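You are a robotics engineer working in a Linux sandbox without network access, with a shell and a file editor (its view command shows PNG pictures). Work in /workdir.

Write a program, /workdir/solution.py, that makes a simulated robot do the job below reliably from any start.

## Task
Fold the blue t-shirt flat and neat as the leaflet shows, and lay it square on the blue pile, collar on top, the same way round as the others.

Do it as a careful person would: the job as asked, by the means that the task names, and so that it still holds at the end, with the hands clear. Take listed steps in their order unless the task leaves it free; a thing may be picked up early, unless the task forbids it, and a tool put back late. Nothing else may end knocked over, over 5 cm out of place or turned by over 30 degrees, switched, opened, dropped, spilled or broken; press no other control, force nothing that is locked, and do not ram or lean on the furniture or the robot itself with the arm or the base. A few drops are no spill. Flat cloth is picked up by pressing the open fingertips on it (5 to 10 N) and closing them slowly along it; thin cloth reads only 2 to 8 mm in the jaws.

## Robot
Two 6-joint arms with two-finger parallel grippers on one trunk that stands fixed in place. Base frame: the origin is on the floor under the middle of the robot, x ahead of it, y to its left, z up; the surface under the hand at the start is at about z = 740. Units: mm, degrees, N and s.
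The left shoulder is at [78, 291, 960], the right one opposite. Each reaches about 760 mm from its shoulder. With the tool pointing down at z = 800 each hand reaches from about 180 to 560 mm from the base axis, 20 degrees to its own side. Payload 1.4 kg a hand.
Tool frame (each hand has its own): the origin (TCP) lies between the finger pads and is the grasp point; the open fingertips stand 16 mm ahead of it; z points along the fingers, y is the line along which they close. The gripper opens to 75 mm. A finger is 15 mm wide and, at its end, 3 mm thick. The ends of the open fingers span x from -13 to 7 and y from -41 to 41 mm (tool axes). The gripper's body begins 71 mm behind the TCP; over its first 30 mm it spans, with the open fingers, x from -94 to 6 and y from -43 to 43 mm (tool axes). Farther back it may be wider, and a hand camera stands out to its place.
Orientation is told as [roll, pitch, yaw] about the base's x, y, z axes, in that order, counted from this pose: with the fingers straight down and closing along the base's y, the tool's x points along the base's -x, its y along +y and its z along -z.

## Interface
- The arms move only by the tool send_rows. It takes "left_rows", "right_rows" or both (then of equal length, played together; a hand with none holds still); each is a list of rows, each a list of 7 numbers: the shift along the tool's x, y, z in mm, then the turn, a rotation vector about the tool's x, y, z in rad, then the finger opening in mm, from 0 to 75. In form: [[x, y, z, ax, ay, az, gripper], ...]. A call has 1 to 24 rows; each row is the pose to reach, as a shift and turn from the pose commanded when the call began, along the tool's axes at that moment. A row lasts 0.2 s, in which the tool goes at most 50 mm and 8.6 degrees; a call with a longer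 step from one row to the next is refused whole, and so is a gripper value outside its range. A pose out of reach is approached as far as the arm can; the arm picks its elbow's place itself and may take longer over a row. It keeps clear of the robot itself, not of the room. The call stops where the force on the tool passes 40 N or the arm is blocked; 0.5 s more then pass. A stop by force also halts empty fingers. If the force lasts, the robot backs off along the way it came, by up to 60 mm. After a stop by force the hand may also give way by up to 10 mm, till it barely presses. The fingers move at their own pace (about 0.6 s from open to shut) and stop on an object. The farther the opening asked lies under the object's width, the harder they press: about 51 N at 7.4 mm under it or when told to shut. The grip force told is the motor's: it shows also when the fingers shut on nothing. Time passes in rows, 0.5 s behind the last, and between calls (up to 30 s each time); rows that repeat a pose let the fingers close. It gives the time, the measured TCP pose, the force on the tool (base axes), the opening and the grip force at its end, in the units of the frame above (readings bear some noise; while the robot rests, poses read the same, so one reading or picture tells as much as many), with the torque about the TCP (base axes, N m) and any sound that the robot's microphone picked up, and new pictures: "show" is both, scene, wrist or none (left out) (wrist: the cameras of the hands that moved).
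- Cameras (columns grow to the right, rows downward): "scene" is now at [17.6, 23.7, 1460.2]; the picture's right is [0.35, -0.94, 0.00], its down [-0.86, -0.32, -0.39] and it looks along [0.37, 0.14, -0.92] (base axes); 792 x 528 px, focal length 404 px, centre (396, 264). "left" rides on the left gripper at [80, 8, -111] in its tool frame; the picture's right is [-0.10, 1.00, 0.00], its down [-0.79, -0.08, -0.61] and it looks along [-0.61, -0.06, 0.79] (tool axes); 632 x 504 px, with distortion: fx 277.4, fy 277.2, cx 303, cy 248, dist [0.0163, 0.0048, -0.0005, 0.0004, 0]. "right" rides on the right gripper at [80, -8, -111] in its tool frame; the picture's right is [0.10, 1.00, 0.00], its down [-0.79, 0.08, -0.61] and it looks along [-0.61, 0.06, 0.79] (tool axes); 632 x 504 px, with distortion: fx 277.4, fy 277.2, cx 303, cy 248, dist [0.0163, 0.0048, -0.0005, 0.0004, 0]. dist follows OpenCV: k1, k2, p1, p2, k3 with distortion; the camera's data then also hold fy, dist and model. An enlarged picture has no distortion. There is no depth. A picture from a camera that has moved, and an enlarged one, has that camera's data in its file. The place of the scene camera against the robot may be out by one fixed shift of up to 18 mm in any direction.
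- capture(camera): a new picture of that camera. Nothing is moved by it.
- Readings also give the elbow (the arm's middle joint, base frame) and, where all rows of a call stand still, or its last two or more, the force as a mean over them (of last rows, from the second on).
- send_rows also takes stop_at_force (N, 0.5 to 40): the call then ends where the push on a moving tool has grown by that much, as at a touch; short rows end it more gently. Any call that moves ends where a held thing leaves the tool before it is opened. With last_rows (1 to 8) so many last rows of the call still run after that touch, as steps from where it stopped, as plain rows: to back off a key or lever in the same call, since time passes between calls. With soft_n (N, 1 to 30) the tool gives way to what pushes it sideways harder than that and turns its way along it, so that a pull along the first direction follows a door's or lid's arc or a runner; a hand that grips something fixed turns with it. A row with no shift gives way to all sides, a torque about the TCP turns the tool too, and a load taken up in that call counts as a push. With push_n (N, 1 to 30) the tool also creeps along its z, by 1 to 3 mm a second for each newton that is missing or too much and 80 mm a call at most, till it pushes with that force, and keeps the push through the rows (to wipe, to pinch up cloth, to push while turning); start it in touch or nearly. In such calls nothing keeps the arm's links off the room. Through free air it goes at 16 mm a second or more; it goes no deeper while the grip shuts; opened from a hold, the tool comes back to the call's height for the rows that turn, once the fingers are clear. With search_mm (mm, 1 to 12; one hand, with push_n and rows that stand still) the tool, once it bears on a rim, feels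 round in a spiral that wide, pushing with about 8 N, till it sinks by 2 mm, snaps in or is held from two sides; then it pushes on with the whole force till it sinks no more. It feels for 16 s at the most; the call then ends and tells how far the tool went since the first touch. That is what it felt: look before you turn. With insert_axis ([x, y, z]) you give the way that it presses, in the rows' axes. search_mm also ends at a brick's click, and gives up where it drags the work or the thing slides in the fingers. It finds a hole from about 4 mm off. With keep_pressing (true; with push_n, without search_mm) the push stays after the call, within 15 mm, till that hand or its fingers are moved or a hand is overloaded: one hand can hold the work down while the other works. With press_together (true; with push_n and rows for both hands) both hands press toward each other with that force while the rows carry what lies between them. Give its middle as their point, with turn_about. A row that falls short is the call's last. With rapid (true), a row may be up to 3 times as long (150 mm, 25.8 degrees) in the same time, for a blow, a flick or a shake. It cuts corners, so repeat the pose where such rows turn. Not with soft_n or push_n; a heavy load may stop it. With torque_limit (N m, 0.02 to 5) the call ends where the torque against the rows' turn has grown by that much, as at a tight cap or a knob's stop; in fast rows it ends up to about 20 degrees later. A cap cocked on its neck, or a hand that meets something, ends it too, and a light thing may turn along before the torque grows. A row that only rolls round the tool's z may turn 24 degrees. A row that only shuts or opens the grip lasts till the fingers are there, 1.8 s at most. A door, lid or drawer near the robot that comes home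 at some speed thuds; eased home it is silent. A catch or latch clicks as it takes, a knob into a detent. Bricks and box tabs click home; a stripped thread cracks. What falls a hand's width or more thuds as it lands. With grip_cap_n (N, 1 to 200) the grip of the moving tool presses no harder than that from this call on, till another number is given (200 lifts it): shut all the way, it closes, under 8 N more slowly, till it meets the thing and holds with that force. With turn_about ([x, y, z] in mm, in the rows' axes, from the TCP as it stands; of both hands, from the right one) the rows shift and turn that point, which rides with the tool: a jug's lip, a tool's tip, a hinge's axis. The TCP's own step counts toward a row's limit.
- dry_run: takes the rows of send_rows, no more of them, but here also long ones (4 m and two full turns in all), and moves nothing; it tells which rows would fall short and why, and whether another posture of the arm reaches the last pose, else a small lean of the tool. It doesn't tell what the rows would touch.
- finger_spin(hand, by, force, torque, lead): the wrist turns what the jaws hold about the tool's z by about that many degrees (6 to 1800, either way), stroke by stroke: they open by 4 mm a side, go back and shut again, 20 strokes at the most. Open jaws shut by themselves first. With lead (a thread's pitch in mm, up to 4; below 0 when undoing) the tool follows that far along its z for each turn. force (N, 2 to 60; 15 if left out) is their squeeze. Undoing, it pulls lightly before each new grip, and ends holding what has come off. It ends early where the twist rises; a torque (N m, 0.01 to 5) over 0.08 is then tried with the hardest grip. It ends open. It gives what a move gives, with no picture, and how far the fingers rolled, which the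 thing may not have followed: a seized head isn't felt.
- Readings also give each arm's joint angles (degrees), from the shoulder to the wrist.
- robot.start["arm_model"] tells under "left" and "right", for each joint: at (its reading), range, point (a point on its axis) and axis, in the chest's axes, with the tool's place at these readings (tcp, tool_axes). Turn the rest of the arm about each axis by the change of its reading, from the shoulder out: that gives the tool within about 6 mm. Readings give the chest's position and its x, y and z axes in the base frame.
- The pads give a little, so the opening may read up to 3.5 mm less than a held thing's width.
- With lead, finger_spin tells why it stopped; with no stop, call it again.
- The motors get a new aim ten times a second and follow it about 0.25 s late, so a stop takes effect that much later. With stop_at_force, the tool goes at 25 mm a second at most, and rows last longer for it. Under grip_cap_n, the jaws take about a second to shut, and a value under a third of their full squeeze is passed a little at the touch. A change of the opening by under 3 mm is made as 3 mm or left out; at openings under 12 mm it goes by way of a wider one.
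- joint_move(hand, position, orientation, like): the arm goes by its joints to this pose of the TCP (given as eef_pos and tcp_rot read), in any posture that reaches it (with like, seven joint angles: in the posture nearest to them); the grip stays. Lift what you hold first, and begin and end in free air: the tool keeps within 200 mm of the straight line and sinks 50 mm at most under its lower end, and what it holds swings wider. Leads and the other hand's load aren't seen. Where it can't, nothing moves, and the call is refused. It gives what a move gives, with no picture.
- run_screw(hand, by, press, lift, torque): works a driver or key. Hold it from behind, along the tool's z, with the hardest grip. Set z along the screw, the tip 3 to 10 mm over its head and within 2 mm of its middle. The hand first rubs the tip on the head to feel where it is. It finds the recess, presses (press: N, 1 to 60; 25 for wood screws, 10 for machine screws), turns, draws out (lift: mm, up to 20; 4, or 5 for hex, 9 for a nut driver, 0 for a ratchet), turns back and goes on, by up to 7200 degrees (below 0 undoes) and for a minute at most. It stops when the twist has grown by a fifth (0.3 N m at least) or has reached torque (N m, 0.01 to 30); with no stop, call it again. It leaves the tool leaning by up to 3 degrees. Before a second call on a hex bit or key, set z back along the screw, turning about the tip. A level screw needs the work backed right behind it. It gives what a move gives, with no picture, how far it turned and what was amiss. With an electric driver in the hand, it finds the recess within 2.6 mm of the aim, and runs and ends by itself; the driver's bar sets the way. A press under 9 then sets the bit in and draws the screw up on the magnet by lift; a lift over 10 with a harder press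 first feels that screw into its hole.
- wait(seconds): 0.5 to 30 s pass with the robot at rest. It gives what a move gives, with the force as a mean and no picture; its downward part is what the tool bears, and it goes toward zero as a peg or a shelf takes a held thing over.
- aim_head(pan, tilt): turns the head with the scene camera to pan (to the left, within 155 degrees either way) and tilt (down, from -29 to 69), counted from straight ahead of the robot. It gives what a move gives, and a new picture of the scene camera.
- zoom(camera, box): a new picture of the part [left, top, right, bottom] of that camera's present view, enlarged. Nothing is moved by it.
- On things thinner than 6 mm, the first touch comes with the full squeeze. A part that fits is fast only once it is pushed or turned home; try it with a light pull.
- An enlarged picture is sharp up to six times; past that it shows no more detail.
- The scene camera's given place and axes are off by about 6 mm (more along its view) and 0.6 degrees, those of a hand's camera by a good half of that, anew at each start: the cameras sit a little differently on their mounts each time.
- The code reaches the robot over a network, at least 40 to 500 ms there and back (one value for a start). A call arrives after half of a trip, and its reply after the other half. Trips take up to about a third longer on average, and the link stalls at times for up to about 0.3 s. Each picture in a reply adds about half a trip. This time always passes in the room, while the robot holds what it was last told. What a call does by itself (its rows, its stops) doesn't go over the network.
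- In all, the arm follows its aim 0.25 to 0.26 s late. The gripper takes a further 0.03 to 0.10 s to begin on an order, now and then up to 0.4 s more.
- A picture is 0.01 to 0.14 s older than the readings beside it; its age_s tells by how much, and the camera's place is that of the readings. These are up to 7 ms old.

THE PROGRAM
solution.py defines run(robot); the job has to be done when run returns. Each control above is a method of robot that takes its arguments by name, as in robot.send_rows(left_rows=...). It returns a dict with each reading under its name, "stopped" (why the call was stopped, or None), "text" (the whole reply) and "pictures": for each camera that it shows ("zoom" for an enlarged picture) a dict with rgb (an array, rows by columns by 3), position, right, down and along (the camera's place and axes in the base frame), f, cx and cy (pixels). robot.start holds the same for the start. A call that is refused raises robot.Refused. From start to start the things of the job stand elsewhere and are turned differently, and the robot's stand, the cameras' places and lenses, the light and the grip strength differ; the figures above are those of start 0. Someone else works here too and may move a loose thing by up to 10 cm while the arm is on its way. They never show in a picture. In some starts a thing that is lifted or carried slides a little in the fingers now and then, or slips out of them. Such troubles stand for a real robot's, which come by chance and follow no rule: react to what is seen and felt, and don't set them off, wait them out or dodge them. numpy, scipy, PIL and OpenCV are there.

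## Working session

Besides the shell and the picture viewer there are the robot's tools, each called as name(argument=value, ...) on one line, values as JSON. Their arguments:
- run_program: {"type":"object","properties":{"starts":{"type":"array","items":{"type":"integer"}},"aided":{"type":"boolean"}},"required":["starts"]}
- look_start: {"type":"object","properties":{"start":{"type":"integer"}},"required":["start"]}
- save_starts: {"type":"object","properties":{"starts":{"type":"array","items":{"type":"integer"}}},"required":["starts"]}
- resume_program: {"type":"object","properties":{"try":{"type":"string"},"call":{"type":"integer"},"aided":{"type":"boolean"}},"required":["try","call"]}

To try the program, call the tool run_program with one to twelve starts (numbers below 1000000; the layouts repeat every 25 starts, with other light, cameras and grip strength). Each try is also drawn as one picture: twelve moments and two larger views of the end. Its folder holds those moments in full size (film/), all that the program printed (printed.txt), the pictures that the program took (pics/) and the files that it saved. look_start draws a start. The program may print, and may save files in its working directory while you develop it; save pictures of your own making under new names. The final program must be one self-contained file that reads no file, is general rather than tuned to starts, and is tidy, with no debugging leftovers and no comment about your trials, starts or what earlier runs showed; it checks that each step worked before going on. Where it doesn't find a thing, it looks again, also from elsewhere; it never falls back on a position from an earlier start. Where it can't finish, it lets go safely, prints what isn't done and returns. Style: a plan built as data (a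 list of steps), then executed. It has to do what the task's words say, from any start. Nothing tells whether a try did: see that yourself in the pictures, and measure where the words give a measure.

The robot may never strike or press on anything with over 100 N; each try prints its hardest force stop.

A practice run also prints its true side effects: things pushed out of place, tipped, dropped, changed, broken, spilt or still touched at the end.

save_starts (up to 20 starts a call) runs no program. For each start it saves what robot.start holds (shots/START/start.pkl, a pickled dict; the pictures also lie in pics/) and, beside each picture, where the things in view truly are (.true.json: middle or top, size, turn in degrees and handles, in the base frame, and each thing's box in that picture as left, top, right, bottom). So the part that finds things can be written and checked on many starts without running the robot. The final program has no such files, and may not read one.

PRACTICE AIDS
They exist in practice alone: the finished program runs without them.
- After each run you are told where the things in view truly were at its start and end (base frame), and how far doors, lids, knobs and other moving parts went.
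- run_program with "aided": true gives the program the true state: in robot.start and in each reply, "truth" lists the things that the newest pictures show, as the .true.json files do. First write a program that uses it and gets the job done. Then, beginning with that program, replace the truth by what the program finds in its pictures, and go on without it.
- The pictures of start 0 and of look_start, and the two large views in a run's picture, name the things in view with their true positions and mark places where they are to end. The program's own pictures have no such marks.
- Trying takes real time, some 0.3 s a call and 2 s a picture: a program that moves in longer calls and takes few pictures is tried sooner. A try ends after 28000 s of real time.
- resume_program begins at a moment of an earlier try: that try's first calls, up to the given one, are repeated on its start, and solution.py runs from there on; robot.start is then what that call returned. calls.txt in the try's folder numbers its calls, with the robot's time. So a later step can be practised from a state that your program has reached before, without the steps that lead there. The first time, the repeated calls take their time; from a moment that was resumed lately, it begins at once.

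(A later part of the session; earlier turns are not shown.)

```bash
cd /workdir; ls; ls dev runs; cat dev/core.py
```

```text
dev
pics
runs
shots
solution.py
start0
tab.py
dev:
consts.py
core.py
devhead.py
e1.py
e10.py
e11.py
e12.py
e13.py
e14.py
e15.py
e2.py
e3.py
e4.py
e5.py
e6.py
e7.py
e8.py
e9.py
exp.py
fake.py
geo.py
handview.py
keys.py
kin.py
lib.py
lib0.py
log.txt
mk.sh
mont.py
rect.py
see.py
see2.py
t1.py
t_core.py
t_pile.py
tops.py
w.sh

runs:
002_start1
004_start5
005_start5
007_start30
007_start5
007_start55
007_start80
008_start12
010_start1
010_start11
010_start16
010_start21
010_start26
010_start28
010_start3
010_start36
011_start1
011_start11
011_start16
011_start3
012_start11
013_start11
014_start11
015_start11
016_start11
017_start11
018_start11
019_start11
020_start11
021_start11
022_start11
023_start11
024_start11
025_start11
026_start11
027_start0
027_start10
027_start12
027_start15
027_start18
027_start19
027_start2
027_start22
027_start24
027_start4
027_start7
027_start8
import numpy as np
import cv2
from scipy.spatial.transform import Rotation

HANDS = ("left", "right")
SIDE = {"left": 1, "right": -1}
UP = np.array([0.0, 0.0, 1.0])
DOWN = np.diag([-1.0, 1.0, -1.0])   # tool axes with the fingers straight down
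TABLE = 740.0
TIP = 16.0                          # fingertips ahead of the TCP


class Failed(Exception):
    """A step could not be done."""


def vec(*a):
    return np.array(a, float)


def dot(a, b):
    return (a * b).sum(-1)


def heading(deg):
    return vec(np.cos(np.radians(deg)), np.sin(np.radians(deg)), 0)


def wrap(deg, period=360.0):
    return (deg + period / 2) % period - period / 2


def ori(yaw=0.0, tilt=0.0, spin=0.0):
    """Tool axes: fingers down, spun about themselves, tilted to point ahead, then turned by yaw."""
    a = np.stack(np.broadcast_arrays(yaw, -np.asarray(tilt), spin), -1)
    m = Rotation.from_euler("ZYZ", a.reshape(-1, 3), degrees=True).as_matrix()
    return m.reshape(a.shape[:-1] + (3, 3)) @ DOWN


def turn(axis, deg):
    return Rotation.from_rotvec(np.radians(deg) * np.asarray(axis, float)).as_matrix()


def angle_between(a, b):
    return np.degrees(np.arccos(np.clip(((a * b).sum((-1, -2)) - 1) / 2, -1, 1)))


def blend(a, b, shares):
    """Orientations on the way from a to b (b may be a stack); the shares come last."""
    w = Rotation.from_matrix((a.T @ b).reshape(-1, 3, 3)).as_rotvec()
    w = w[:, None] * np.asarray(shares, float)[:, None]
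    return (a @ Rotation.from_rotvec(w.reshape(-1, 3)).as_matrix()).reshape(b.shape[:-2] + (-1, 3, 3))


# ---------------------------------------------------------------- the arms' shape

SHOULDER_OUT, UPPER, FORE, FORE_UP, WRIST = 20.0, 264.0, 245.0, 60.0, 74.0
WRIST_IN_TOOL = vec(-44.3, 0, -166.3 - TIP)
PLATE = (vec(-200, -440, 700), vec(166, 440, 840))      # the stand that carries both arms
HAND_BALLS = np.array([[97, 0, -128, 24], [50, 0, -132, 12], [-15, -22, -102, 24], [-15, 22, -102, 24],
                       [-72, -22, -102, 24], [-72, 22, -102, 24], [-20, -32, -76, 18], [-20, 32, -76, 18],
                       [-44, 0, -141, 36], [-44, 0, -182, 38], [-10, 0, -40, 14]], float)
RADII = np.r_[50, 50, 42, 42, 42, 45, 55, 50, 50, 45, 40, 40, 40, 36, 36, HAND_BALLS[:, 3]]
OUTER = slice(8, None)                                  # forearm, wrist and hand


def arm_base(hand):
    return vec(60, 300 * SIDE[hand], 960)


def posture(hand, tip, axes):
    """Elbow-up solution: joint angles, margin to the joints' ends and balls that cover the arm."""
    tip, x = np.broadcast_arrays(tip, axes[..., 0])
    axes = np.broadcast_to(axes, tip.shape + (3,))
    y, z = axes[..., 1], axes[..., 2]
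    base = arm_base(hand)
    wrist = tip + axes @ WRIST_IN_TOOL
    q1 = np.arctan2(wrist[..., 1] - base[1], wrist[..., 0] - base[0])
    out = np.stack([np.cos(q1), np.sin(q1), 0 * q1], -1)
    side = np.cross(UP, out)
    link = z - dot(z, side)[..., None] * side
    link /= np.linalg.norm(link, axis=-1, keepdims=True) + 1e-9
    back = np.cross(link, side)
    shoulder, pitch = base + SHOULDER_OUT * out, wrist - WRIST * link
    far, high = dot(pitch - shoulder, out), (pitch - shoulder)[..., 2]
    span, fore = np.hypot(far, high), np.hypot(FORE, FORE_UP)
    a = np.arctan2(high, far) + np.arccos(np.clip((UPPER**2 + span**2 - fore**2) / (2 * UPPER * span), -1, 1))
    elbow = shoulder + UPPER * (np.cos(a)[..., None] * out + np.sin(a)[..., None] * UP)
    b = np.arctan2((pitch - elbow)[..., 2], dot(pitch - elbow, out)) - np.arctan2(FORE_UP, FORE)
    q = np.degrees(np.stack([q1, np.pi / 2 - a, a - b, b - np.arctan2(link[..., 2], dot(link, out)),
                             np.arcsin(np.clip(dot(z, side), -1, 1)),
                             np.arctan2(dot(y, back), -dot(x, back))], -1))
    margin = np.minimum((vec(140, 88, 175, 88, 88, 118) - abs(q)).min(-1), (UPPER + fore - span) / 1.5)
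    crook = elbow + FORE_UP * (np.cos(b)[..., None] * UP - np.sin(b)[..., None] * out)
    balls = [base - 70 * UP + 0 * out]
    balls += [shoulder + (elbow - shoulder) * t for t in np.linspace(0, 1, 6)]
    balls += [crook + (pitch - crook) * t for t in np.linspace(0, 1, 6)]
    balls += [wrist + 40 * back, wrist + 70 * back]
    on_hand = tip[..., None, :] + np.einsum("...ij,kj->...ki", axes, HAND_BALLS[:, :3])
    return q, margin, np.concatenate([np.stack(balls, -2), on_hand], -2)


def pose_at(hand, q):
    """Fingertip and tool axes at these joint angles."""
    out, side = heading(q[0]), heading(q[0] + 90)
    upper, fore, link = (turn(side, d) @ out for d in (q[1] - 90, q[1] + q[2] - 90, q[1] + q[2] + q[3] - 90))
    back = np.cross(link, side)
    z = turn(back, q[4]) @ link
    x = turn(z, q[5]) @ -back
    axes = np.stack([x, np.cross(z, x), z], -1)
    wrist = (arm_base(hand) + SHOULDER_OUT * out + UPPER * upper + FORE * fore
             + FORE_UP * np.cross(fore, side) + WRIST * link)
    return wrist - axes @ WRIST_IN_TOOL, axes


def box_gap(points, low, high):
    return np.linalg.norm(np.maximum(np.maximum(low - points, points - high), 0), axis=-1)


def arm_gap(a, b):
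    gaps = np.linalg.norm(a[..., :, None, :] - b[..., None, :, :], axis=-1) - RADII[:, None] - RADII
    return gaps.min((-1, -2))


def grid(*ranges):
    return [g.ravel() for g in np.meshgrid(*ranges, indexing="ij")]


class Arms:
    """Moves both hands along fingertip paths that are checked against the robot and the room."""

    def __init__(self, robot):
        self.robot, self.last = robot, robot.start
        self.aim = {h: self.measured(h) for h in HANDS}
        self.gap = {h: min(75.0, self.last[h + "_finger_gap"]) for h in HANDS}
        self.obstacles = {}

    def measured(self, hand):
        axes = Rotation.from_euler("xyz", self.last[hand + "_tcp_rot"], degrees=True).as_matrix() @ DOWN
        return np.array(self.last[hand + "_eef_pos"]) + TIP * axes[:, 2], axes

    def balls(self, hand):
        return posture(hand, *self.aim[hand])[2]

    def slack(self, hand, tip, axes):
        """Least room to spare (0 is just enough) to joint ends, stand, table and other things."""
        _, margin, balls = posture(hand, tip, axes)
        outer, radii = balls[..., OUTER, :], RADII[OUTER]
        room = [3 * (margin - 3), (box_gap(outer, *PLATE) - radii).min(-1) - 12,
                (outer[..., :-1, 2] - radii[:-1]).min(-1) - TABLE - 12]
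        for centre, frame, half in self.obstacles.values():
            room.append((box_gap((outer - centre) @ frame, -half, half) - radii)[..., :-1].min(-1) - 10)
        return np.min(room, 0), balls

    def choose(self, hand, tips, options, cost, other=None):
        """Index and spare room of the best run of orientations (one per tip): cheap and roomy."""
        order = np.argsort(cost)
        best = (np.inf, None, None)
        for i in range(0, len(order), 100):
            part = order[i:i + 100]
            if cost[part[0]] >= best[0]:
                break
            room, balls = self.slack(hand, tips[part] if tips.ndim == 3 else tips, options[part])
            room = room.min(-1)
            if other is not None:
                keep = room > -25
                room[keep] = np.minimum(room[keep], (arm_gap(balls[keep], other).min(-1) - 20) / 2)
            total = cost[part] + 0.6 * np.maximum(18 - room, 0) + 20 * np.maximum(-room, 0)
            best = min(best, (total.min(), part[total.argmin()], room[total.argmin()]), key=lambda b: b[0])
        return best[1:]

    def move(self, paths, step=30.0, hold=0, **options):
        """Play {hand: [(tip, axes, gap), ...]} together; None keeps a value. True if played in full."""
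        now = {h: (*self.aim[h], self.gap[h]) for h in paths}
        poses = {h: [] for h in paths}
        for goals in zip(*paths.values()):
            goal = {h: tuple(o if n is None else n for n, o in zip(g, now[h])) for h, g in zip(paths, goals)}
            n = int(np.ceil(max(max(np.linalg.norm(goal[h][0] - now[h][0]) / step,
                                    angle_between(goal[h][1], now[h][1]) / 7.5, 1) for h in paths)))
            shares = np.arange(1, n + 1) / n
            for h in paths:
                (p0, r0, g0), (p1, r1, g1) = now[h], goal[h]
                poses[h] += [(p0 + (p1 - p0) * s, r, g0 + (g1 - g0) * s)
                             for s, r in zip(shares, blend(r0, r1, shares))]
            now = goal
        for h in paths:
            poses[h] += poses[h][-1:] * hold
        count = len(poses[h])
        for i in range(0, count, 24):
            rows = {h + "_rows": [self.row(h, *p) for p in poses[h][i:i + 24]] for h in paths}
            self.last = self.robot.send_rows(**rows, **options)
            for h in paths:
                tip, axes, self.gap[h] = poses[h][min(i + 24, count) - 1]
                self.aim[h] = (tip, axes)
            trace(self, paths)  # DEV
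            if self.last["stopped"] or any("out of reach" in key for key in self.last):
                for h in paths:
                    self.aim[h] = self.measured(h)
                return False
        return True

    def row(self, hand, tip, axes, gap):
        tip0, axes0 = self.aim[hand]
        shift = axes0.T @ ((tip - TIP * axes[:, 2]) - (tip0 - TIP * axes0[:, 2]))
        spin = Rotation.from_matrix(axes0.T @ axes).as_rotvec()
        return [*map(float, shift), *map(float, spin), float(np.clip(gap, 0, 75))]

    def shift(self, by, gap=None, **options):
        return self.move({h: [(self.aim[h][0] + d, None, gap)] for h, d in by.items()}, **options)

    def routes(self, hand, goal, count=12):
        """Ways to the goal by the joints, straight or by a raised pose, the shortest first."""
        q0, q1 = posture(hand, *self.aim[hand])[0], posture(hand, *goal)[0]
        stations = [[]]
        for reach, height, tilt in ((330, 900, 10), (420, 900, 20), (280, 960, 5), (480, 950, 35)):
            def raised(q, spin):
                tip = (arm_base(hand) + reach * heading(q[0])) * vec(1, 1, 0) + height * UP
                return np.r_[posture(hand, tip, ori(q[0], tilt))[0][:5], spin]
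            stations += [[raised((q0 + q1) / 2, (q0[5] + q1[5]) / 2)], [raised(q1, q1[5])], [raised(q0, q0[5])],
                         [raised(q0, q0[5]), raised(q1, q1[5])]]
        found = []
        for via in stations:
            knots = np.array([q0, *via, q1])
            length = np.r_[0, np.cumsum(np.linalg.norm(np.diff(knots, axis=0) * vec(2, 1, 1, .6, .6, .4), axis=1) + 1e-6)]
            at = np.linspace(0, length[-1], count + 1)[1:]
            poses = [pose_at(hand, q) for q in np.stack([np.interp(at, length, k) for k in knots.T], -1)]
            tips, axes = np.array([p[0] for p in poses]), np.array([p[1] for p in poses])
            room, balls = self.slack(hand, tips, axes)
            floor = min(self.aim[hand][0][2], goal[0][2], TABLE + 110) - 4
            ends = min(self.slack(hand, *self.aim[hand])[0], room[-1], 0)
            found.append((min(room.min() - ends + 3, tips[:, 2].min() - floor, 0), length[-1], poses, balls))
        return sorted(found, key=lambda r: (-r[0], r[1]))

    def travel(self, goals, gap=None):
        """Take the hands through free air to {hand: (tip, axes)}, together where that is clear."""
        goals = {h: g for h, g in goals.items()
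                 if np.linalg.norm(g[0] - self.aim[h][0]) > 1 or angle_between(g[1], self.aim[h][1]) > 1}
        ways = {h: self.routes(h, g)[:4] if (g := goals.get(h)) else [(0, 0, None, self.balls(h)[None])]
                for h in HANDS}
        plans = []
        for a in ways["left"]:
            for b in ways["right"]:
                for extra, order, pairs in (
                        (0, [HANDS], [(a[3], b[3])]),
                        (100, [HANDS[:1], HANDS[1:]], [(a[3], self.balls("right")), (a[3][-1], b[3])]),
                        (100, [HANDS[1:], HANDS[:1]], [(self.balls("left"), b[3]), (a[3], b[3][-1])])):
                    room = min(a[0], b[0], *(arm_gap(*p).min() - 15 for p in pairs))
                    plans.append((-room, a[1] + b[1] + extra, order, {"left": a[2], "right": b[2]}))
        lack, _, order, poses = min(plans, key=lambda p: p[:2])
        log("travel lack", lack, order)  # DEV
        if lack > 12:
            raise Failed("no clear way for the arms")
        for group in order:
            paths = {h: [(*p, (gap or {}).get(h)) for p in poses[h]] for h in group if h in goals}
            if paths and not self.move(paths, step=45):
                raise Failed("an arm was stopped on its way")
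```

```bash
cd /workdir/dev; cat exp.py
```

```text
PARK={h:(vec(200,480*SIDE[h],965),ori(30*SIDE[h])) for h in HANDS}
def press(A,hs,want=8.,step=4.,low=4.5,high=13):
    f0={h:A.last[h+'_force'][2] for h in hs}; F={h:0 for h in hs}
    for it in range(12):
        dz={h:step if F[h]<2 else 1.5 if F[h]<low else -(F[h]-want)/6 if F[h]>high else 0 for h in hs}
        if not any(dz.values()): break
        A.shift({h:-dz[h]*UP for h in hs if dz[h]})
        F={h:A.last[h+'_force'][2]-f0[h] for h in hs}
    return F
def close(A,inward,n=6,**k):
    return A.move({h:[(A.aim[h][0]+d*min(1,i/n),None,A.gap[h]*max(0,1-i/n)) for i in range(1,n+3)] for h,d in inward.items()},**k)
def pinch_pose(A,h,P,inward,OP,other=None,spread=45,yaws=None):
    """P: place of the inner finger; inward: heading (deg) from outer to inner finger"""
    d,flip,tilt=grid(np.arange(-spread,spread+1,5.),[-90,90],np.arange(-15,38,5.))
    R=ori(inward+d+flip,tilt); w=np.stack([heading(inward+x) for x in d])
    tips=np.stack([P-w*OP/2-4*UP,P-4*UP+0*w,P-w*OP/2+50*UP],1)
    i,room=A.choose(h,tips,np.repeat(R[:,None],3,1),abs(d)+.3*abs(tilt)+(0 if yaws is None else .5*abs(wrap(inward+d+flip-yaws*SIDE[h]))),other)
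    log('pinch',h,P,'d',d[i],'yaw',inward+d[i]+flip[i],'tilt',tilt[i],'room',room)
    return R[i],w[i]
def carry_ori(A,h,R0,tips,Rpref,other=None,shares=None):
    a=np.stack(grid(*[np.arange(-75,76,15.)]*3),-1); a=a[np.linalg.norm(a,axis=1)<=100]
    R=Rotation.from_rotvec(np.radians(a)).as_matrix()@Rpref
    opts=blend(R0,R,np.linspace(0,1,len(tips)+1)[1:] if shares is None else shares)
    i,room=A.choose(h,tips,opts,np.linalg.norm(a,axis=1),other)
    log('carry',h,a[i],'room',room)
    return opts[i]
def side_fold(A,S,a,s,OPf=32,OPn=32,un=None,nin=0,vn=158,phi=0,phin=0,HK=.7,ENDZ=18,sweep=20,W=90,pics=False,spread=10):
    far,near=('right','left') if s<0 else ('left','right'); ax=heading(a+90*s); fa=heading(a)
    P={far:S(333,s*(258-OPf)),near:S(un,s*vn)}; OP={far:OPf,near:OPn}; R={};w={}
    R[far],w[far]=pinch_pose(A,far,P[far],a-90*s,OPf)
    R[near],w[near]=pinch_pose(A,near,P[near],a-s*nin,OPn,posture(far,P[far],R[far])[2],spread=spread)
    R[far],w[far]=pinch_pose(A,far,P[far],a-90*s,OPf,posture(near,P[near],R[near])[2])
    c={h:P[h]-w[h]*OP[h]/2 for h in P}
    A.travel({h:(c[h]+60*UP,R[h]) for h in P},gap=OP)
    A.move({h:[(c[h]+8*UP,None,None)] for h in P})
    press(A,list(P))
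    if pics: A.robot.capture(camera=near)
    close(A,{h:w[h]*OP[h]/2 for h in P})
    T=np.linspace(0,np.pi,17)[1:]; paths={}; other=None
    for h in (far,near,far):
        r=(P[h]-S(0,s*W))@ax
        tips=np.array([P[h]+ax*r*(np.cos(t)-1)+UP*(HK*r*np.sin(t)+4+(ENDZ-4)*t/np.pi) for t in T])
        Rs=carry_ori(A,h,R[h],tips,turn(fa,s*(phi if h==far else phin))@R[h],other)
        other=posture(h,tips,Rs)[2]; paths[h]=[(p,r,0) for p,r in zip(tips,Rs)]
    A.move(paths,**({'show':'wrist'} if pics else {}))
    A.move({h:[(None,None,24)]*2+[(A.aim[h][0]-ax*sweep,None,24),(A.aim[h][0]-ax*sweep+60*UP,None,24)] for h in P},step=15)
def look(A):
    A.travel(PARK)
    L=A.robot.zoom(camera='scene',box=[196,90,596,357]); t=truth(L)
    if t: log('TRUTH',t[0]['own_corners'],t[0]['top_z'],t[0]['neck'])
    return L
def radial(h,P):
    d=P-arm_base(h); return np.degrees(np.arctan2(d[1],d[0]))
def drag(A,h,P,d,z=0,force=5,gap=0):
    yaw,tilt,spin=grid([radial(h,P)],np.arange(-15,61,5.),np.arange(-90,91,15.)); R=ori(yaw,tilt,spin)
    i,room=A.choose(h,np.array([P,P+d,P+d+50*UP,P+50*UP]),np.repeat(R[:,None],4,1),.3*abs(tilt)+.05*abs(spin))
    log('drag',tilt[i],spin[i],room)
    A.travel({h:(P+50*UP,R[i])},gap={h:gap}); A.move({h:[(P+(z+10)*UP,None,None)]}); press(A,[h],force)
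    A.shift({h:d},step=8); A.shift({h:50*UP})
def hem_fold2(A,S,a,hands,OP=36,vg=62,UE=412,H=190,XL=230,ENDZ=30,phi=0,tilt=30,pics=False,sweep=25,out=4,rel=24,**k):
    fa=heading(a); P={h:S(OP-out,SIDE[h]*vg) for h in hands}
    R={h:ori(a-90*SIDE[h],tilt) for h in hands}
    c={h:P[h]-fa*OP/2 for h in P}
    log('hem room',[A.slack(h,c[h],R[h])[0] for h in P])
    A.travel({h:(c[h]+70*UP,R[h]) for h in P},gap={h:OP for h in P})
    A.move({h:[(c[h]+12*UP,None,None)] for h in P})
    press(A,list(P))
    if pics: A.robot.capture(camera=hands[0])
    close(A,{h:fa*OP/2 for h in P},n=7)
    top={h:P[h]+fa*(XL-P[h][0])+H*UP for h in P}
    A.move({h:[(top[h],None,0)] for h in P},step=20,show='both')
    t=truth(A.last)[0]; log('TRUTH',t['own_corners'],t['neck'])
    n=np.array(t['neck']); paths={}; other=None
    T=np.linspace(0,np.pi/2,13)[1:]
    for h in hands if len(hands)==1 else ('left','right','left'):
        r=(n-top[h])@fa-(434-UE)-(OP-out)
        tips=np.array([top[h]+fa*r*np.sin(t)+UP*(H-ENDZ)*(np.cos(t)-1) for t in T])
        Rs=carry_ori(A,h,R[h],tips,turn(heading(a+90),phi)@R[h],other)
        other=posture(h,tips,Rs)[2]; paths[h]=[(p,r,0) for p,r in zip(tips,Rs)]
    A.move(paths,**({'show':'both'} if pics else {}))
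    A.move({h:[(None,None,rel)]*2+[(A.aim[h][0]+fa*sweep,None,rel),(A.aim[h][0]+fa*sweep+60*UP,None,rel)] for h in P},step=15)
def turn_over(A,E,a,C,b,OP=50,out=8,scoop=15,place=15,HL=235,over=25,pics=True,rel=30,sweep=15,HALF=112,low=30):
    h='left'; fa=heading(a); fb=heading(b); R=ori(a,scoop,-90)
    c=E+fa*(OP/2-out)+UP*(OP/2*np.sin(np.radians(scoop)))
    A.travel({h:(c+70*UP,R)},gap={h:OP}); A.move({h:[(c+14*UP,None,None)]}); press(A,[h])
    if pics: A.robot.capture(camera=h)
    close(A,{h:fa*OP*.3-UP*(OP/2*np.sin(np.radians(scoop)))},n=7)
    p0=A.aim[h][0]; up=p0*vec(1,1,0)+fa*90+UP*(740+HL+25)
    far=C+fb*(HALF+over); far[2]=740+HL+25
    def pick(p,spin,yaw):
        tl=np.arange(0,61,5.); Rs=ori(radial(h,p),tl,yaw+spin-radial(h,p))
        i,room=A.choose(h,p[None],Rs[:,None],tl*.3); log('pick',p,tl[i],room); return Rs[i]
    A.move({h:[(up,pick(up,-90,a),0)]},step=25,show='both')
    path=[]
    for s in np.linspace(0,1,9)[1:]:
        p=up+(far-up)*s; path.append((p,pick(p,-90+180*s,a+(b-a)*s),0))
    A.move({h:path},step=25,hold=2,show='both')
    grip=OP*.8-out
    end=C-fb*(HALF-grip); end[2]=782+low
    start=far-UP*35; T=np.linspace(0,np.pi/2,11)[1:]; Rs=blend(A.aim[h][1],ori(b,place,90),T/T[-1])
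    path=[(start,None,0)]+[(vec(*(start+(end-start)*np.sin(t))[:2],start[2]+(end-start)[2]*(.5*(1-np.cos(t))+.5*t/T[-1])),r,0) for t,r in zip(T,Rs)]
    log('room',[round(float(A.slack(h,p,r)[0])) for p,r,_ in path[1:]])
    A.move({h:path[:5]},step=20,show='both'); A.move({h:path[5:]},step=20,show='both')
    A.move({h:[(None,None,rel)]*2+[(end-fb*sweep,None,rel),(end-fb*sweep+60*UP,None,rel)]},step=12)
def flip2(A,E,a,G,OP=55,out=8,vg=62,tilt=30,scoop=15,HL=205,HT=165,ENDZ=22,phi=0,rel=30,sweep=25,run=215,pics=True,stay=.5):
    fa=heading(a); side=heading(a+90); R={h:turn(side,-scoop)@ori(a-90*SIDE[h],tilt) for h in HANDS}
    rise=OP/2*np.sin(np.radians(scoop))
    c={h:E+fa*(OP/2-out)+side*SIDE[h]*vg+UP*rise for h in HANDS}
    A.travel({h:(c[h]+70*UP,R[h]) for h in c},gap={h:OP for h in c}); A.move({h:[(c[h]+5*UP,None,None)] for h in c}); press(A,HANDS,step=3)
    close(A,{h:fa*OP*stay-UP*rise for h in c},n=8)
    end={h:G+fa*70+side*SIDE[h]*vg+UP*ENDZ for h in c}
    top={h:end[h]-fa*run+UP*(HL-ENDZ) for h in c}
    A.move({h:[(A.aim[h][0]+fa*20+UP*80,None,0),(A.aim[h][0]+UP*HL,None,0),(top[h],None,0)] for h in c},step=25,hold=1)
    T=np.linspace(0,np.pi/2,13); paths={}; other=None
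    for h in ('left','right','left'):
        tips=np.array([end[h]-fa*(run-15)*(1-.5*np.sin(t)-.5*t/T[-1])+UP*(HT-ENDZ)*(.5*np.cos(t)+.5*(1-t/T[-1])) for t in T])
        Rs=carry_ori(A,h,R[h],tips,turn(side,phi)@ori(a-90*SIDE[h],tilt),other)
        other=posture(h,tips,Rs)[2]; paths[h]=[(p,r,0) for p,r in zip(tips,Rs)]
    A.move({h:p[:5] for h,p in paths.items()},show='wrist'); A.move({h:p[5:] for h,p in paths.items()},show='wrist')
    A.move({h:[(None,None,rel)]*2+[(A.aim[h][0]+fa*sweep,None,rel),(A.aim[h][0]+fa*sweep+60*UP,None,rel)] for h in c},step=15)
def twirl(A,h,C,by,z=15,force=5,gap=75):
    y0=radial(h,C)-by/2
    A.travel({h:(C+80*UP,ori(y0))},gap={h:gap}); A.move({h:[(C+z*UP,None,None)]}); press(A,[h],force,step=4)
    A.move({h:[(None,ori(y0+by*s),None) for s in np.linspace(0,1,37)[1:]]},show='wrist'); A.shift({h:70*UP})
def onto(A,E,a,C,b,OP=55,out=8,scoop=15,HZ=50,ENDZ=22,grip=40,rel=30,sweep=25,place=15,pics=True):
    h='left'; fa=heading(a); w=heading(a-90); R=turn(fa,-scoop)@ori(a); rise=OP/2*np.sin(np.radians(scoop))
    c=E+w*(OP/2-out)+UP*rise
    A.travel({h:(c+80*UP,R)},gap={h:OP}); A.move({h:[(c+5*UP,None,None)]}); press(A,[h],step=3)
    if pics: A.robot.capture(camera=h)
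    close(A,{h:w*OP/2-UP*rise},n=8)
    l=heading(b+90); R1=turn(heading(b),-place)@ori(b)
    A.move({h:[(C-l*(94+grip+25)+UP*HZ,R1,0)]},step=15,show='both')
    A.move({h:[(C-l*40+UP*HZ,R1,0)]},step=15,show='both')
    A.move({h:[(C+l*20+UP*(ENDZ+10),R1,0),(C+l*(94-grip)+UP*ENDZ,R1,0)]},step=15,show='both')
    A.move({h:[(None,None,rel)]*2+[(A.aim[h][0]+l*sweep,None,rel),(A.aim[h][0]+l*sweep+60*UP,None,rel)]},step=15)
def side_grip(A,h,E,a,s,OP=55,out=8,scoop=15):
    fa=heading(a); w=heading(a-90*s); R=turn(fa,-scoop*s)@ori(a); rise=OP/2*np.sin(np.radians(scoop))
    c=E+w*(OP/2-out)+UP*rise
    log('grip room',A.slack(h,c,R)[0])
    A.travel({h:(c+80*UP,R)},gap={h:OP}); A.move({h:[(c+5*UP,None,None)]}); press(A,[h],step=3)
    close(A,{h:w*OP/2-UP*rise},n=8)
    return R
def hang_over(A,E,a,C,b,HL=175,HT=125,run=175,ENDZ=22,rel=30,sweep=25,grip=40):
    h='left'; R=side_grip(A,h,E,a,1); l=heading(b+90); p=A.aim[h][0]
    end=C-l*(94-grip)+UP*ENDZ; top=end+l*run+UP*(HL-ENDZ); Rt=ori(b,10); R1=turn(heading(b),10)@ori(b)
    up=p-heading(a+90)*40; up[2]=top[2]
    log('room',A.slack(h,up,ori(a,15))[0],A.slack(h,top,Rt)[0],A.slack(h,end,R1)[0])
    A.move({h:[(up,ori(a,15),0)]},step=20,show='both')
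    A.move({h:[(top,Rt,0)]},step=25,hold=2,show='both')
    T=np.linspace(0,np.pi/2,13)
    path=[(end+l*(run-10)*(1-.5*np.sin(t)-.5*t/T[-1])+UP*(HT-ENDZ)*(.5*np.cos(t)+.5*(1-t/T[-1])),r,0) for t,r in zip(T,blend(Rt,R1,T/T[-1]))]
    A.move({h:path[:5]},show='both'); A.move({h:path[5:]},show='both')
    A.move({h:[(None,None,rel)]*2+[(A.aim[h][0]-l*sweep,None,rel),(A.aim[h][0]-l*sweep+60*UP,None,rel)]},step=15)
def roll(A,h,E,a,H=90,run=300,ENDZ=22,rel=30,sweep=25):
    R=side_grip(A,h,E,a,-1); l=heading(a+90); p=A.aim[h][0]; T=np.linspace(0,np.pi,21)[1:]
    tips=np.array([p+l*run*(1-np.cos(t))/2+UP*(H*np.sin(t)+ENDZ*t/np.pi) for t in T])
    Rs=carry_ori(A,h,R,tips,ori(a)); path=[(p,r,0) for p,r in zip(tips,Rs)]
    for i in range(0,20,5): A.move({h:path[i:i+5]},show='both')
    A.move({h:[(None,None,rel)]*2+[(A.aim[h][0]+l*sweep,None,rel),(A.aim[h][0]+l*sweep+60*UP,None,rel)]},step=15)
def final(A):
    A.travel({'left':(vec(130,520,965),ori(60))}); A.robot.aim_head(pan=45,tilt=55); L=A.robot.zoom(camera='scene',box=[306,204,486,324]); log(truth(L))
def side_grip(A,h,E,a,s,OP=48,out=8,scoop=3,pics=True):
    fa=heading(a); w=heading(a-90*s); R=turn(fa,-scoop*s)@ori(a); rise=OP/2*np.sin(np.radians(scoop))
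    c=E+w*(OP/2-out)+UP*rise
    log('grip room',A.slack(h,c,R)[0])
    A.travel({h:(c+80*UP,R)},gap={h:OP}); A.move({h:[(c+10*UP,None,None)]}); press(A,[h],step=3,low=6)
    p=A.aim[h][0]; box=[203,150,403,310]
    for k in (0,.35,.7,1):
        if k: A.move({h:[(p+(w*OP/2-UP*rise)*x,None,OP*(1-x)) for x in np.linspace(k-.3,k,3)]},hold=2*(k==1))
        if pics: A.robot.zoom(camera=h,box=box)
    return R
def hang_over(A,E,a,C,b,HL=175,HT=135,run=185,ENDZ=15,rel=26,sweep=40,grip=38,place=45,**k):
    h='left'; R=(under_grip if k.pop('under',0) else side_grip)(A,h,E,a,1,**k); l=heading(b+90); p=A.aim[h][0]
    end=C-l*(94-grip)+UP*ENDZ; top=end+l*run+UP*(HL-ENDZ); Rt=ori(b,10); R1=turn(heading(b),place)@ori(b)
    up=p-heading(a+90)*40; up[2]=top[2]
    log('room',A.slack(h,up,ori(a,15))[0],A.slack(h,top,Rt)[0],A.slack(h,end,R1)[0])
    A.move({h:[(p+50*UP,turn(heading(a),-25)@ori(a,5),0),(up,ori(a,15),0)]},step=20,show='both')
    A.move({h:[(top,Rt,0)]},step=25,hold=2,show='both')
    T=np.linspace(0,np.pi/2,13)
    path=[(end+l*(run-10)*(1-.5*np.sin(t)-.5*t/T[-1])+UP*(HT-ENDZ)*(.5*np.cos(t)+.5*(1-t/T[-1])),r,0) for t,r in zip(T,blend(Rt,R1,np.sin(T)))]
    A.move({h:path[:5]},show='both'); A.move({h:path[5:]},show='both')
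    y=R1[:,1]*np.sign(R1[2,1]); p=end+y*(rel-8)/2
    A.move({h:[(p,None,rel)]*2+[(p-l*sweep,None,rel),(p-l*(sweep+10)+60*UP,None,rel)]},step=10)
def under_grip(A,h,E,a,s,OP=55,scoop=58,deep=38,hold=True):
    fa=heading(a); w=heading(a-90*s); R=turn(fa,-scoop*s)@ori(a); y=R[:,1]*np.sign(R[2,1]); low=E-w*14
    c=low+y*OP/2; Rr=turn(fa,25*s)@ori(a); H=E+w*95
    log('grip room',A.slack(h,c,R)[0],arm_gap(posture(h,c+w*(deep+14),R)[2],posture('right',H,Rr)[2]))
    A.travel({h:(c+60*UP,R),'right':(H+70*UP,Rr)},gap={h:OP,'right':0}); A.move({h:[(c+6*UP,None,None)],'right':[(H+12*UP,None,None)]}); press(A,HANDS,step=3,low=2.5,want=4,high=8)
    box=[183,140,423,330]; A.robot.zoom(camera=h,box=box)
    for k in range(2):
        A.shift({h:w*(deep+14)/2},step=6); A.robot.zoom(camera=h,box=box)
    close(A,{h:-y*(OP-8)/2},n=8); A.robot.zoom(camera=h,box=box)
    A.shift({'right':80*UP}); A.travel({'right':PARK['right']})
    return R
def camof(L,k='zoom',off=(21.5,0,0)):
    c={a:(np.array(v,float) if isinstance(v,(list,tuple)) else v) for a,v in L['pictures'][k].items()}; c['position']=c['position']-off; return c
def packet(L,near,a0,z=752):
    try:
        c=camof(L); O=[cast(c,o,z)[:,:2] for o in blue_outlines(c)]
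    except KeyError: return near,a0,180,215
    o=min(O,key=lambda o:np.linalg.norm(o.mean(0)-near[:2])); best=None
    for a in a0+np.arange(-30,30.1,.5):
        q=o@turn(UP,a)[:2,:2]; m=np.median(q,0); e=[]; err=0
        for ax in (0,1):
            for s in (-1,1):
                k=(abs(q[:,1-ax]-m[1-ax])<(72,88)[ax])&(s*(q[:,ax]-m[ax])>50); e.append(np.median(q[k,ax])); err+=np.abs(q[k,ax]-e[-1]).mean()*(.3 if (ax,s)==(0,1) else 1)
        if best is None or err<best[0]: best=(err,a,e)
    _,a,e=best; cen=turn(UP,a)@vec((e[0]+e[1])/2,(e[2]+e[3])/2,740)
    log('packet',cen,a,'w',e[3]-e[2],'l',e[1]-e[0]); return cen,a,e[3]-e[2],e[1]-e[0]
def flip3(A,E,a,G,b,OP=52,out=8,vg=62,tilt=30,scoop=4,HL=210,HT=165,ENDZ=22,phi=0,rel=30,sweep=25,run=225):
    """E fold edge middle (far side), a heading from collar to fold; G place of the fold edge, b pile heading"""
    fa=heading(a); side=heading(a+90); R={h:turn(side,scoop)@ori(a-90*SIDE[h],tilt) for h in HANDS}
    rise=OP/2*np.sin(np.radians(scoop))
    c={h:E-fa*(OP/2-out)+side*SIDE[h]*vg+UP*rise for h in HANDS}
    log('flip room',[A.slack(h,c[h],R[h])[0] for h in c])
    A.travel({h:(c[h]+50*UP,R[h]) for h in c},gap={h:OP for h in c}); A.move({h:[(c[h]+10*UP,None,None)] for h in c}); press(A,HANDS,step=3)
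    close(A,{h:-fa*OP/2-UP*rise for h in c},n=8)
    fb=heading(b); sb=heading(b+90); end={h:G+fb*35+sb*SIDE[h]*vg+UP*ENDZ for h in c}
    top={h:end[h]+fb*run+UP*(HL-ENDZ) for h in c}; paths={}; other=None; T=np.linspace(0,np.pi/2,13)
    for h in ('left','right','left'):
        p=A.aim[h][0]; tips=np.array([p-fa*20+UP*80,p-fa*40+UP*HL,(p-fa*40+UP*HL+top[h])/2,top[h]])
        Rs=carry_ori(A,h,R[h],tips,ori(b-90*SIDE[h],tilt),other,shares=[.3,.7,.85,1]); other=posture(h,tips,Rs)[2]; paths[h]=[(p,r,0) for p,r in zip(tips,Rs)]
    A.move(paths,step=25,hold=1,show='wrist'); other=None
    for h in ('left','right','left'):
        tips=np.array([end[h]+fb*(run-15)*(1-.5*np.sin(t)-.5*t/T[-1])+UP*(HT-ENDZ)*(.5*np.cos(t)+.5*(1-t/T[-1])) for t in T])
        Rs=carry_ori(A,h,A.aim[h][1],tips,turn(sb,-phi)@ori(b-90*SIDE[h],tilt),other,shares=(T/T[-1])**2)
        other=posture(h,tips,Rs)[2]; paths[h]=[(p,r,0) for p,r in zip(tips,Rs)]
    A.move(paths,show='wrist')
    A.move({h:[(None,None,rel)]*2+[(A.aim[h][0]-fb*sweep,None,rel),(A.aim[h][0]-fb*sweep+60*UP,None,rel)] for h in c},step=15)
def tow(A,E,a,C,b,W,OP=44,out=-8,HZ=50,ENDZ=18,rel=40,sweep=15,place=0):
    h='left'; R=side_grip(A,h,E,a,1,OP=OP,out=out,scoop=0); grip=OP-out
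    l=heading(b+90); R1=turn(heading(b),-place)@ori(b)
    A.move({h:[(C-l*(94+grip+15)+UP*HZ,R1,0)]},step=15,show='both')
    A.move({h:[(C-l*40+UP*HZ,R1,0),(C+l*10+UP*(ENDZ+12),R1,0),(C+l*(W/2-grip)+UP*ENDZ,R1,0)]},step=15,show='both')
    p=A.aim[h][0]
    A.move({h:[(p+l*rel/4,None,rel/2),(p+l*rel/2,None,rel),(p+l*rel/2+UP*60,None,rel)]},step=8)
def hump(A,hs,c,R,w,OP,low=5.5,n=8,stay=.5):
    A.travel({h:(c[h]+60*UP,R[h]) for h in hs},gap={h:OP for h in hs}); A.move({h:[(c[h]+12*UP,None,None)] for h in hs}); press(A,hs,step=3,low=low)
    close(A,{h:w[h]*OP*stay for h in hs},n=n)
def tow2(A,E,a,C,b,W,OP=40,out=-12,HZ=65,ENDZ=14,rel=None,du=0,watch=True,lean=0):
    h='left'; w=heading(a-90); grip=OP-out; l=heading(b+90); R1=turn(heading(b),-lean)@ori(b); rel=rel or OP
    hump(A,[h],{h:E+heading(a)*du+w*(OP/2-out)},{h:ori(a)},{h:w},OP)
    C=C+heading(b)*du
    p=C-l*(94+grip+70); p[2]=765
    A.move({h:[(A.aim[h][0]+12*UP,None,0),(p,ori(b),0)]},step=15,show='scene')
    if watch: A.travel({'right':(vec(520,40,850),ori(105,38))})
    def see(): A.robot.zoom(camera='right',box=[143,100,463,356])
    see()
    for g in [(C-l*(94+grip-10)+UP*HZ,R1,0),(C-l*70+UP*HZ,R1,0),(C-l*10+UP*(HZ*.7),R1,0),(C+l*(W/2-grip)+UP*ENDZ,ori(b),0)]:
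        A.move({h:[g]},step=12); see()
    p=A.aim[h][0]
    A.move({h:[(p+l*rel/4,None,rel/2),(p+l*rel/2,None,rel),(p+l*rel/2+UP*60,None,rel)]},step=6); see()
def arc(W,a,R,by,n=None):
    """trailer wheel path: travel is along -heading(a)"""
    n=n or int(abs(by)/6)+1; out=[]
    for i in range(n):
        W=W-heading(a+by/n/2)*R*np.radians(abs(by))/n; a+=by/n; out.append((W,a))
    return out
def trailer(A,E,a,C,b,OP=40,out=6,L=150,R1=30,R2=30,HZ=40,HP=22,HT=25,ENDZ=14,LEN=208,rel=30,sweep=20,lead=0,vg=0):
    h='left'; fa=heading(a); grip=OP-out
    hump(A,[h],{h:E+fa*(OP/2-out)+heading(a+90)*vg},{h:ori(a+90+lead)},{h:fa},OP)
    def pose(W,t,z,ld=0): p=W-heading(t)*L+heading(t+90)*vg; p[2]=z; return (p,ori(t+90+lead),0)
    W0=E+fa*(grip+L); WF=C+heading(b)*(-LEN/2+grip+L)
    best=None
    for t in np.arange(-130,-40,.5):
        W1=arc(W0,a,R1,t-a)[-1][0]; W2=WF-(arc(0*WF,t,R2,b-t)[-1][0]); e=abs((W2-W1)@heading(t+90))
        if best is None or e<best[0]: best=(e,t,W1,W2)
    _,t,W1,W2=best; log('trailer',best)
    A.move({h:[pose(W0,a,740+HT)]+[pose(*q,740+HT) for q in arc(W0,a,R1,t-a)]},step=12,show='scene')
    A.robot.zoom(camera='scene',box=[196,90,596,357])
    line=[W1+(W2-W1)*s for s in np.linspace(0,1,21)[1:]]
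    def z(W):
        d=(W-heading(t)*L-C)@heading(b-90)
        return np.interp(d,[-140,-70,130,190],[782+HP,782+HZ,782+HZ,740+HT+10])
    A.move({h:[pose(W,t,z(W)) for W in line]},step=20,show='both')
    A.robot.aim_head(pan=45,tilt=55); A.robot.zoom(camera='scene',box=[276,184,516,344])
    q=arc(W2,t,R2,b-t); A.move({h:[pose(*k,782+HP) for k in q[:len(q)//2]]},step=12,show='both')
    A.move({h:[pose(*k,782+HP) for k in q[len(q)//2:]]+[pose(*q[-1],782+ENDZ)]},step=12,show='both')
    fb=heading(b); p=A.aim[h][0]
    A.move({h:[(p-fb*rel/2,None,rel),(p-fb*(rel/2+sweep),None,rel),(p-fb*(rel/2+sweep)+60*UP,None,rel)]},step=6)

def pat(A,P,R,gap=75,z=40,h='left'):
    A.move({h:[(P+z*UP+25*UP,R,gap),(P+12*UP,R,gap)]},step=20); press(A,[h],step=4,low=6); A.shift({h:45*UP}); log('top',[t['top_z'] for t in truth(A.robot.capture(camera='scene'))])
```

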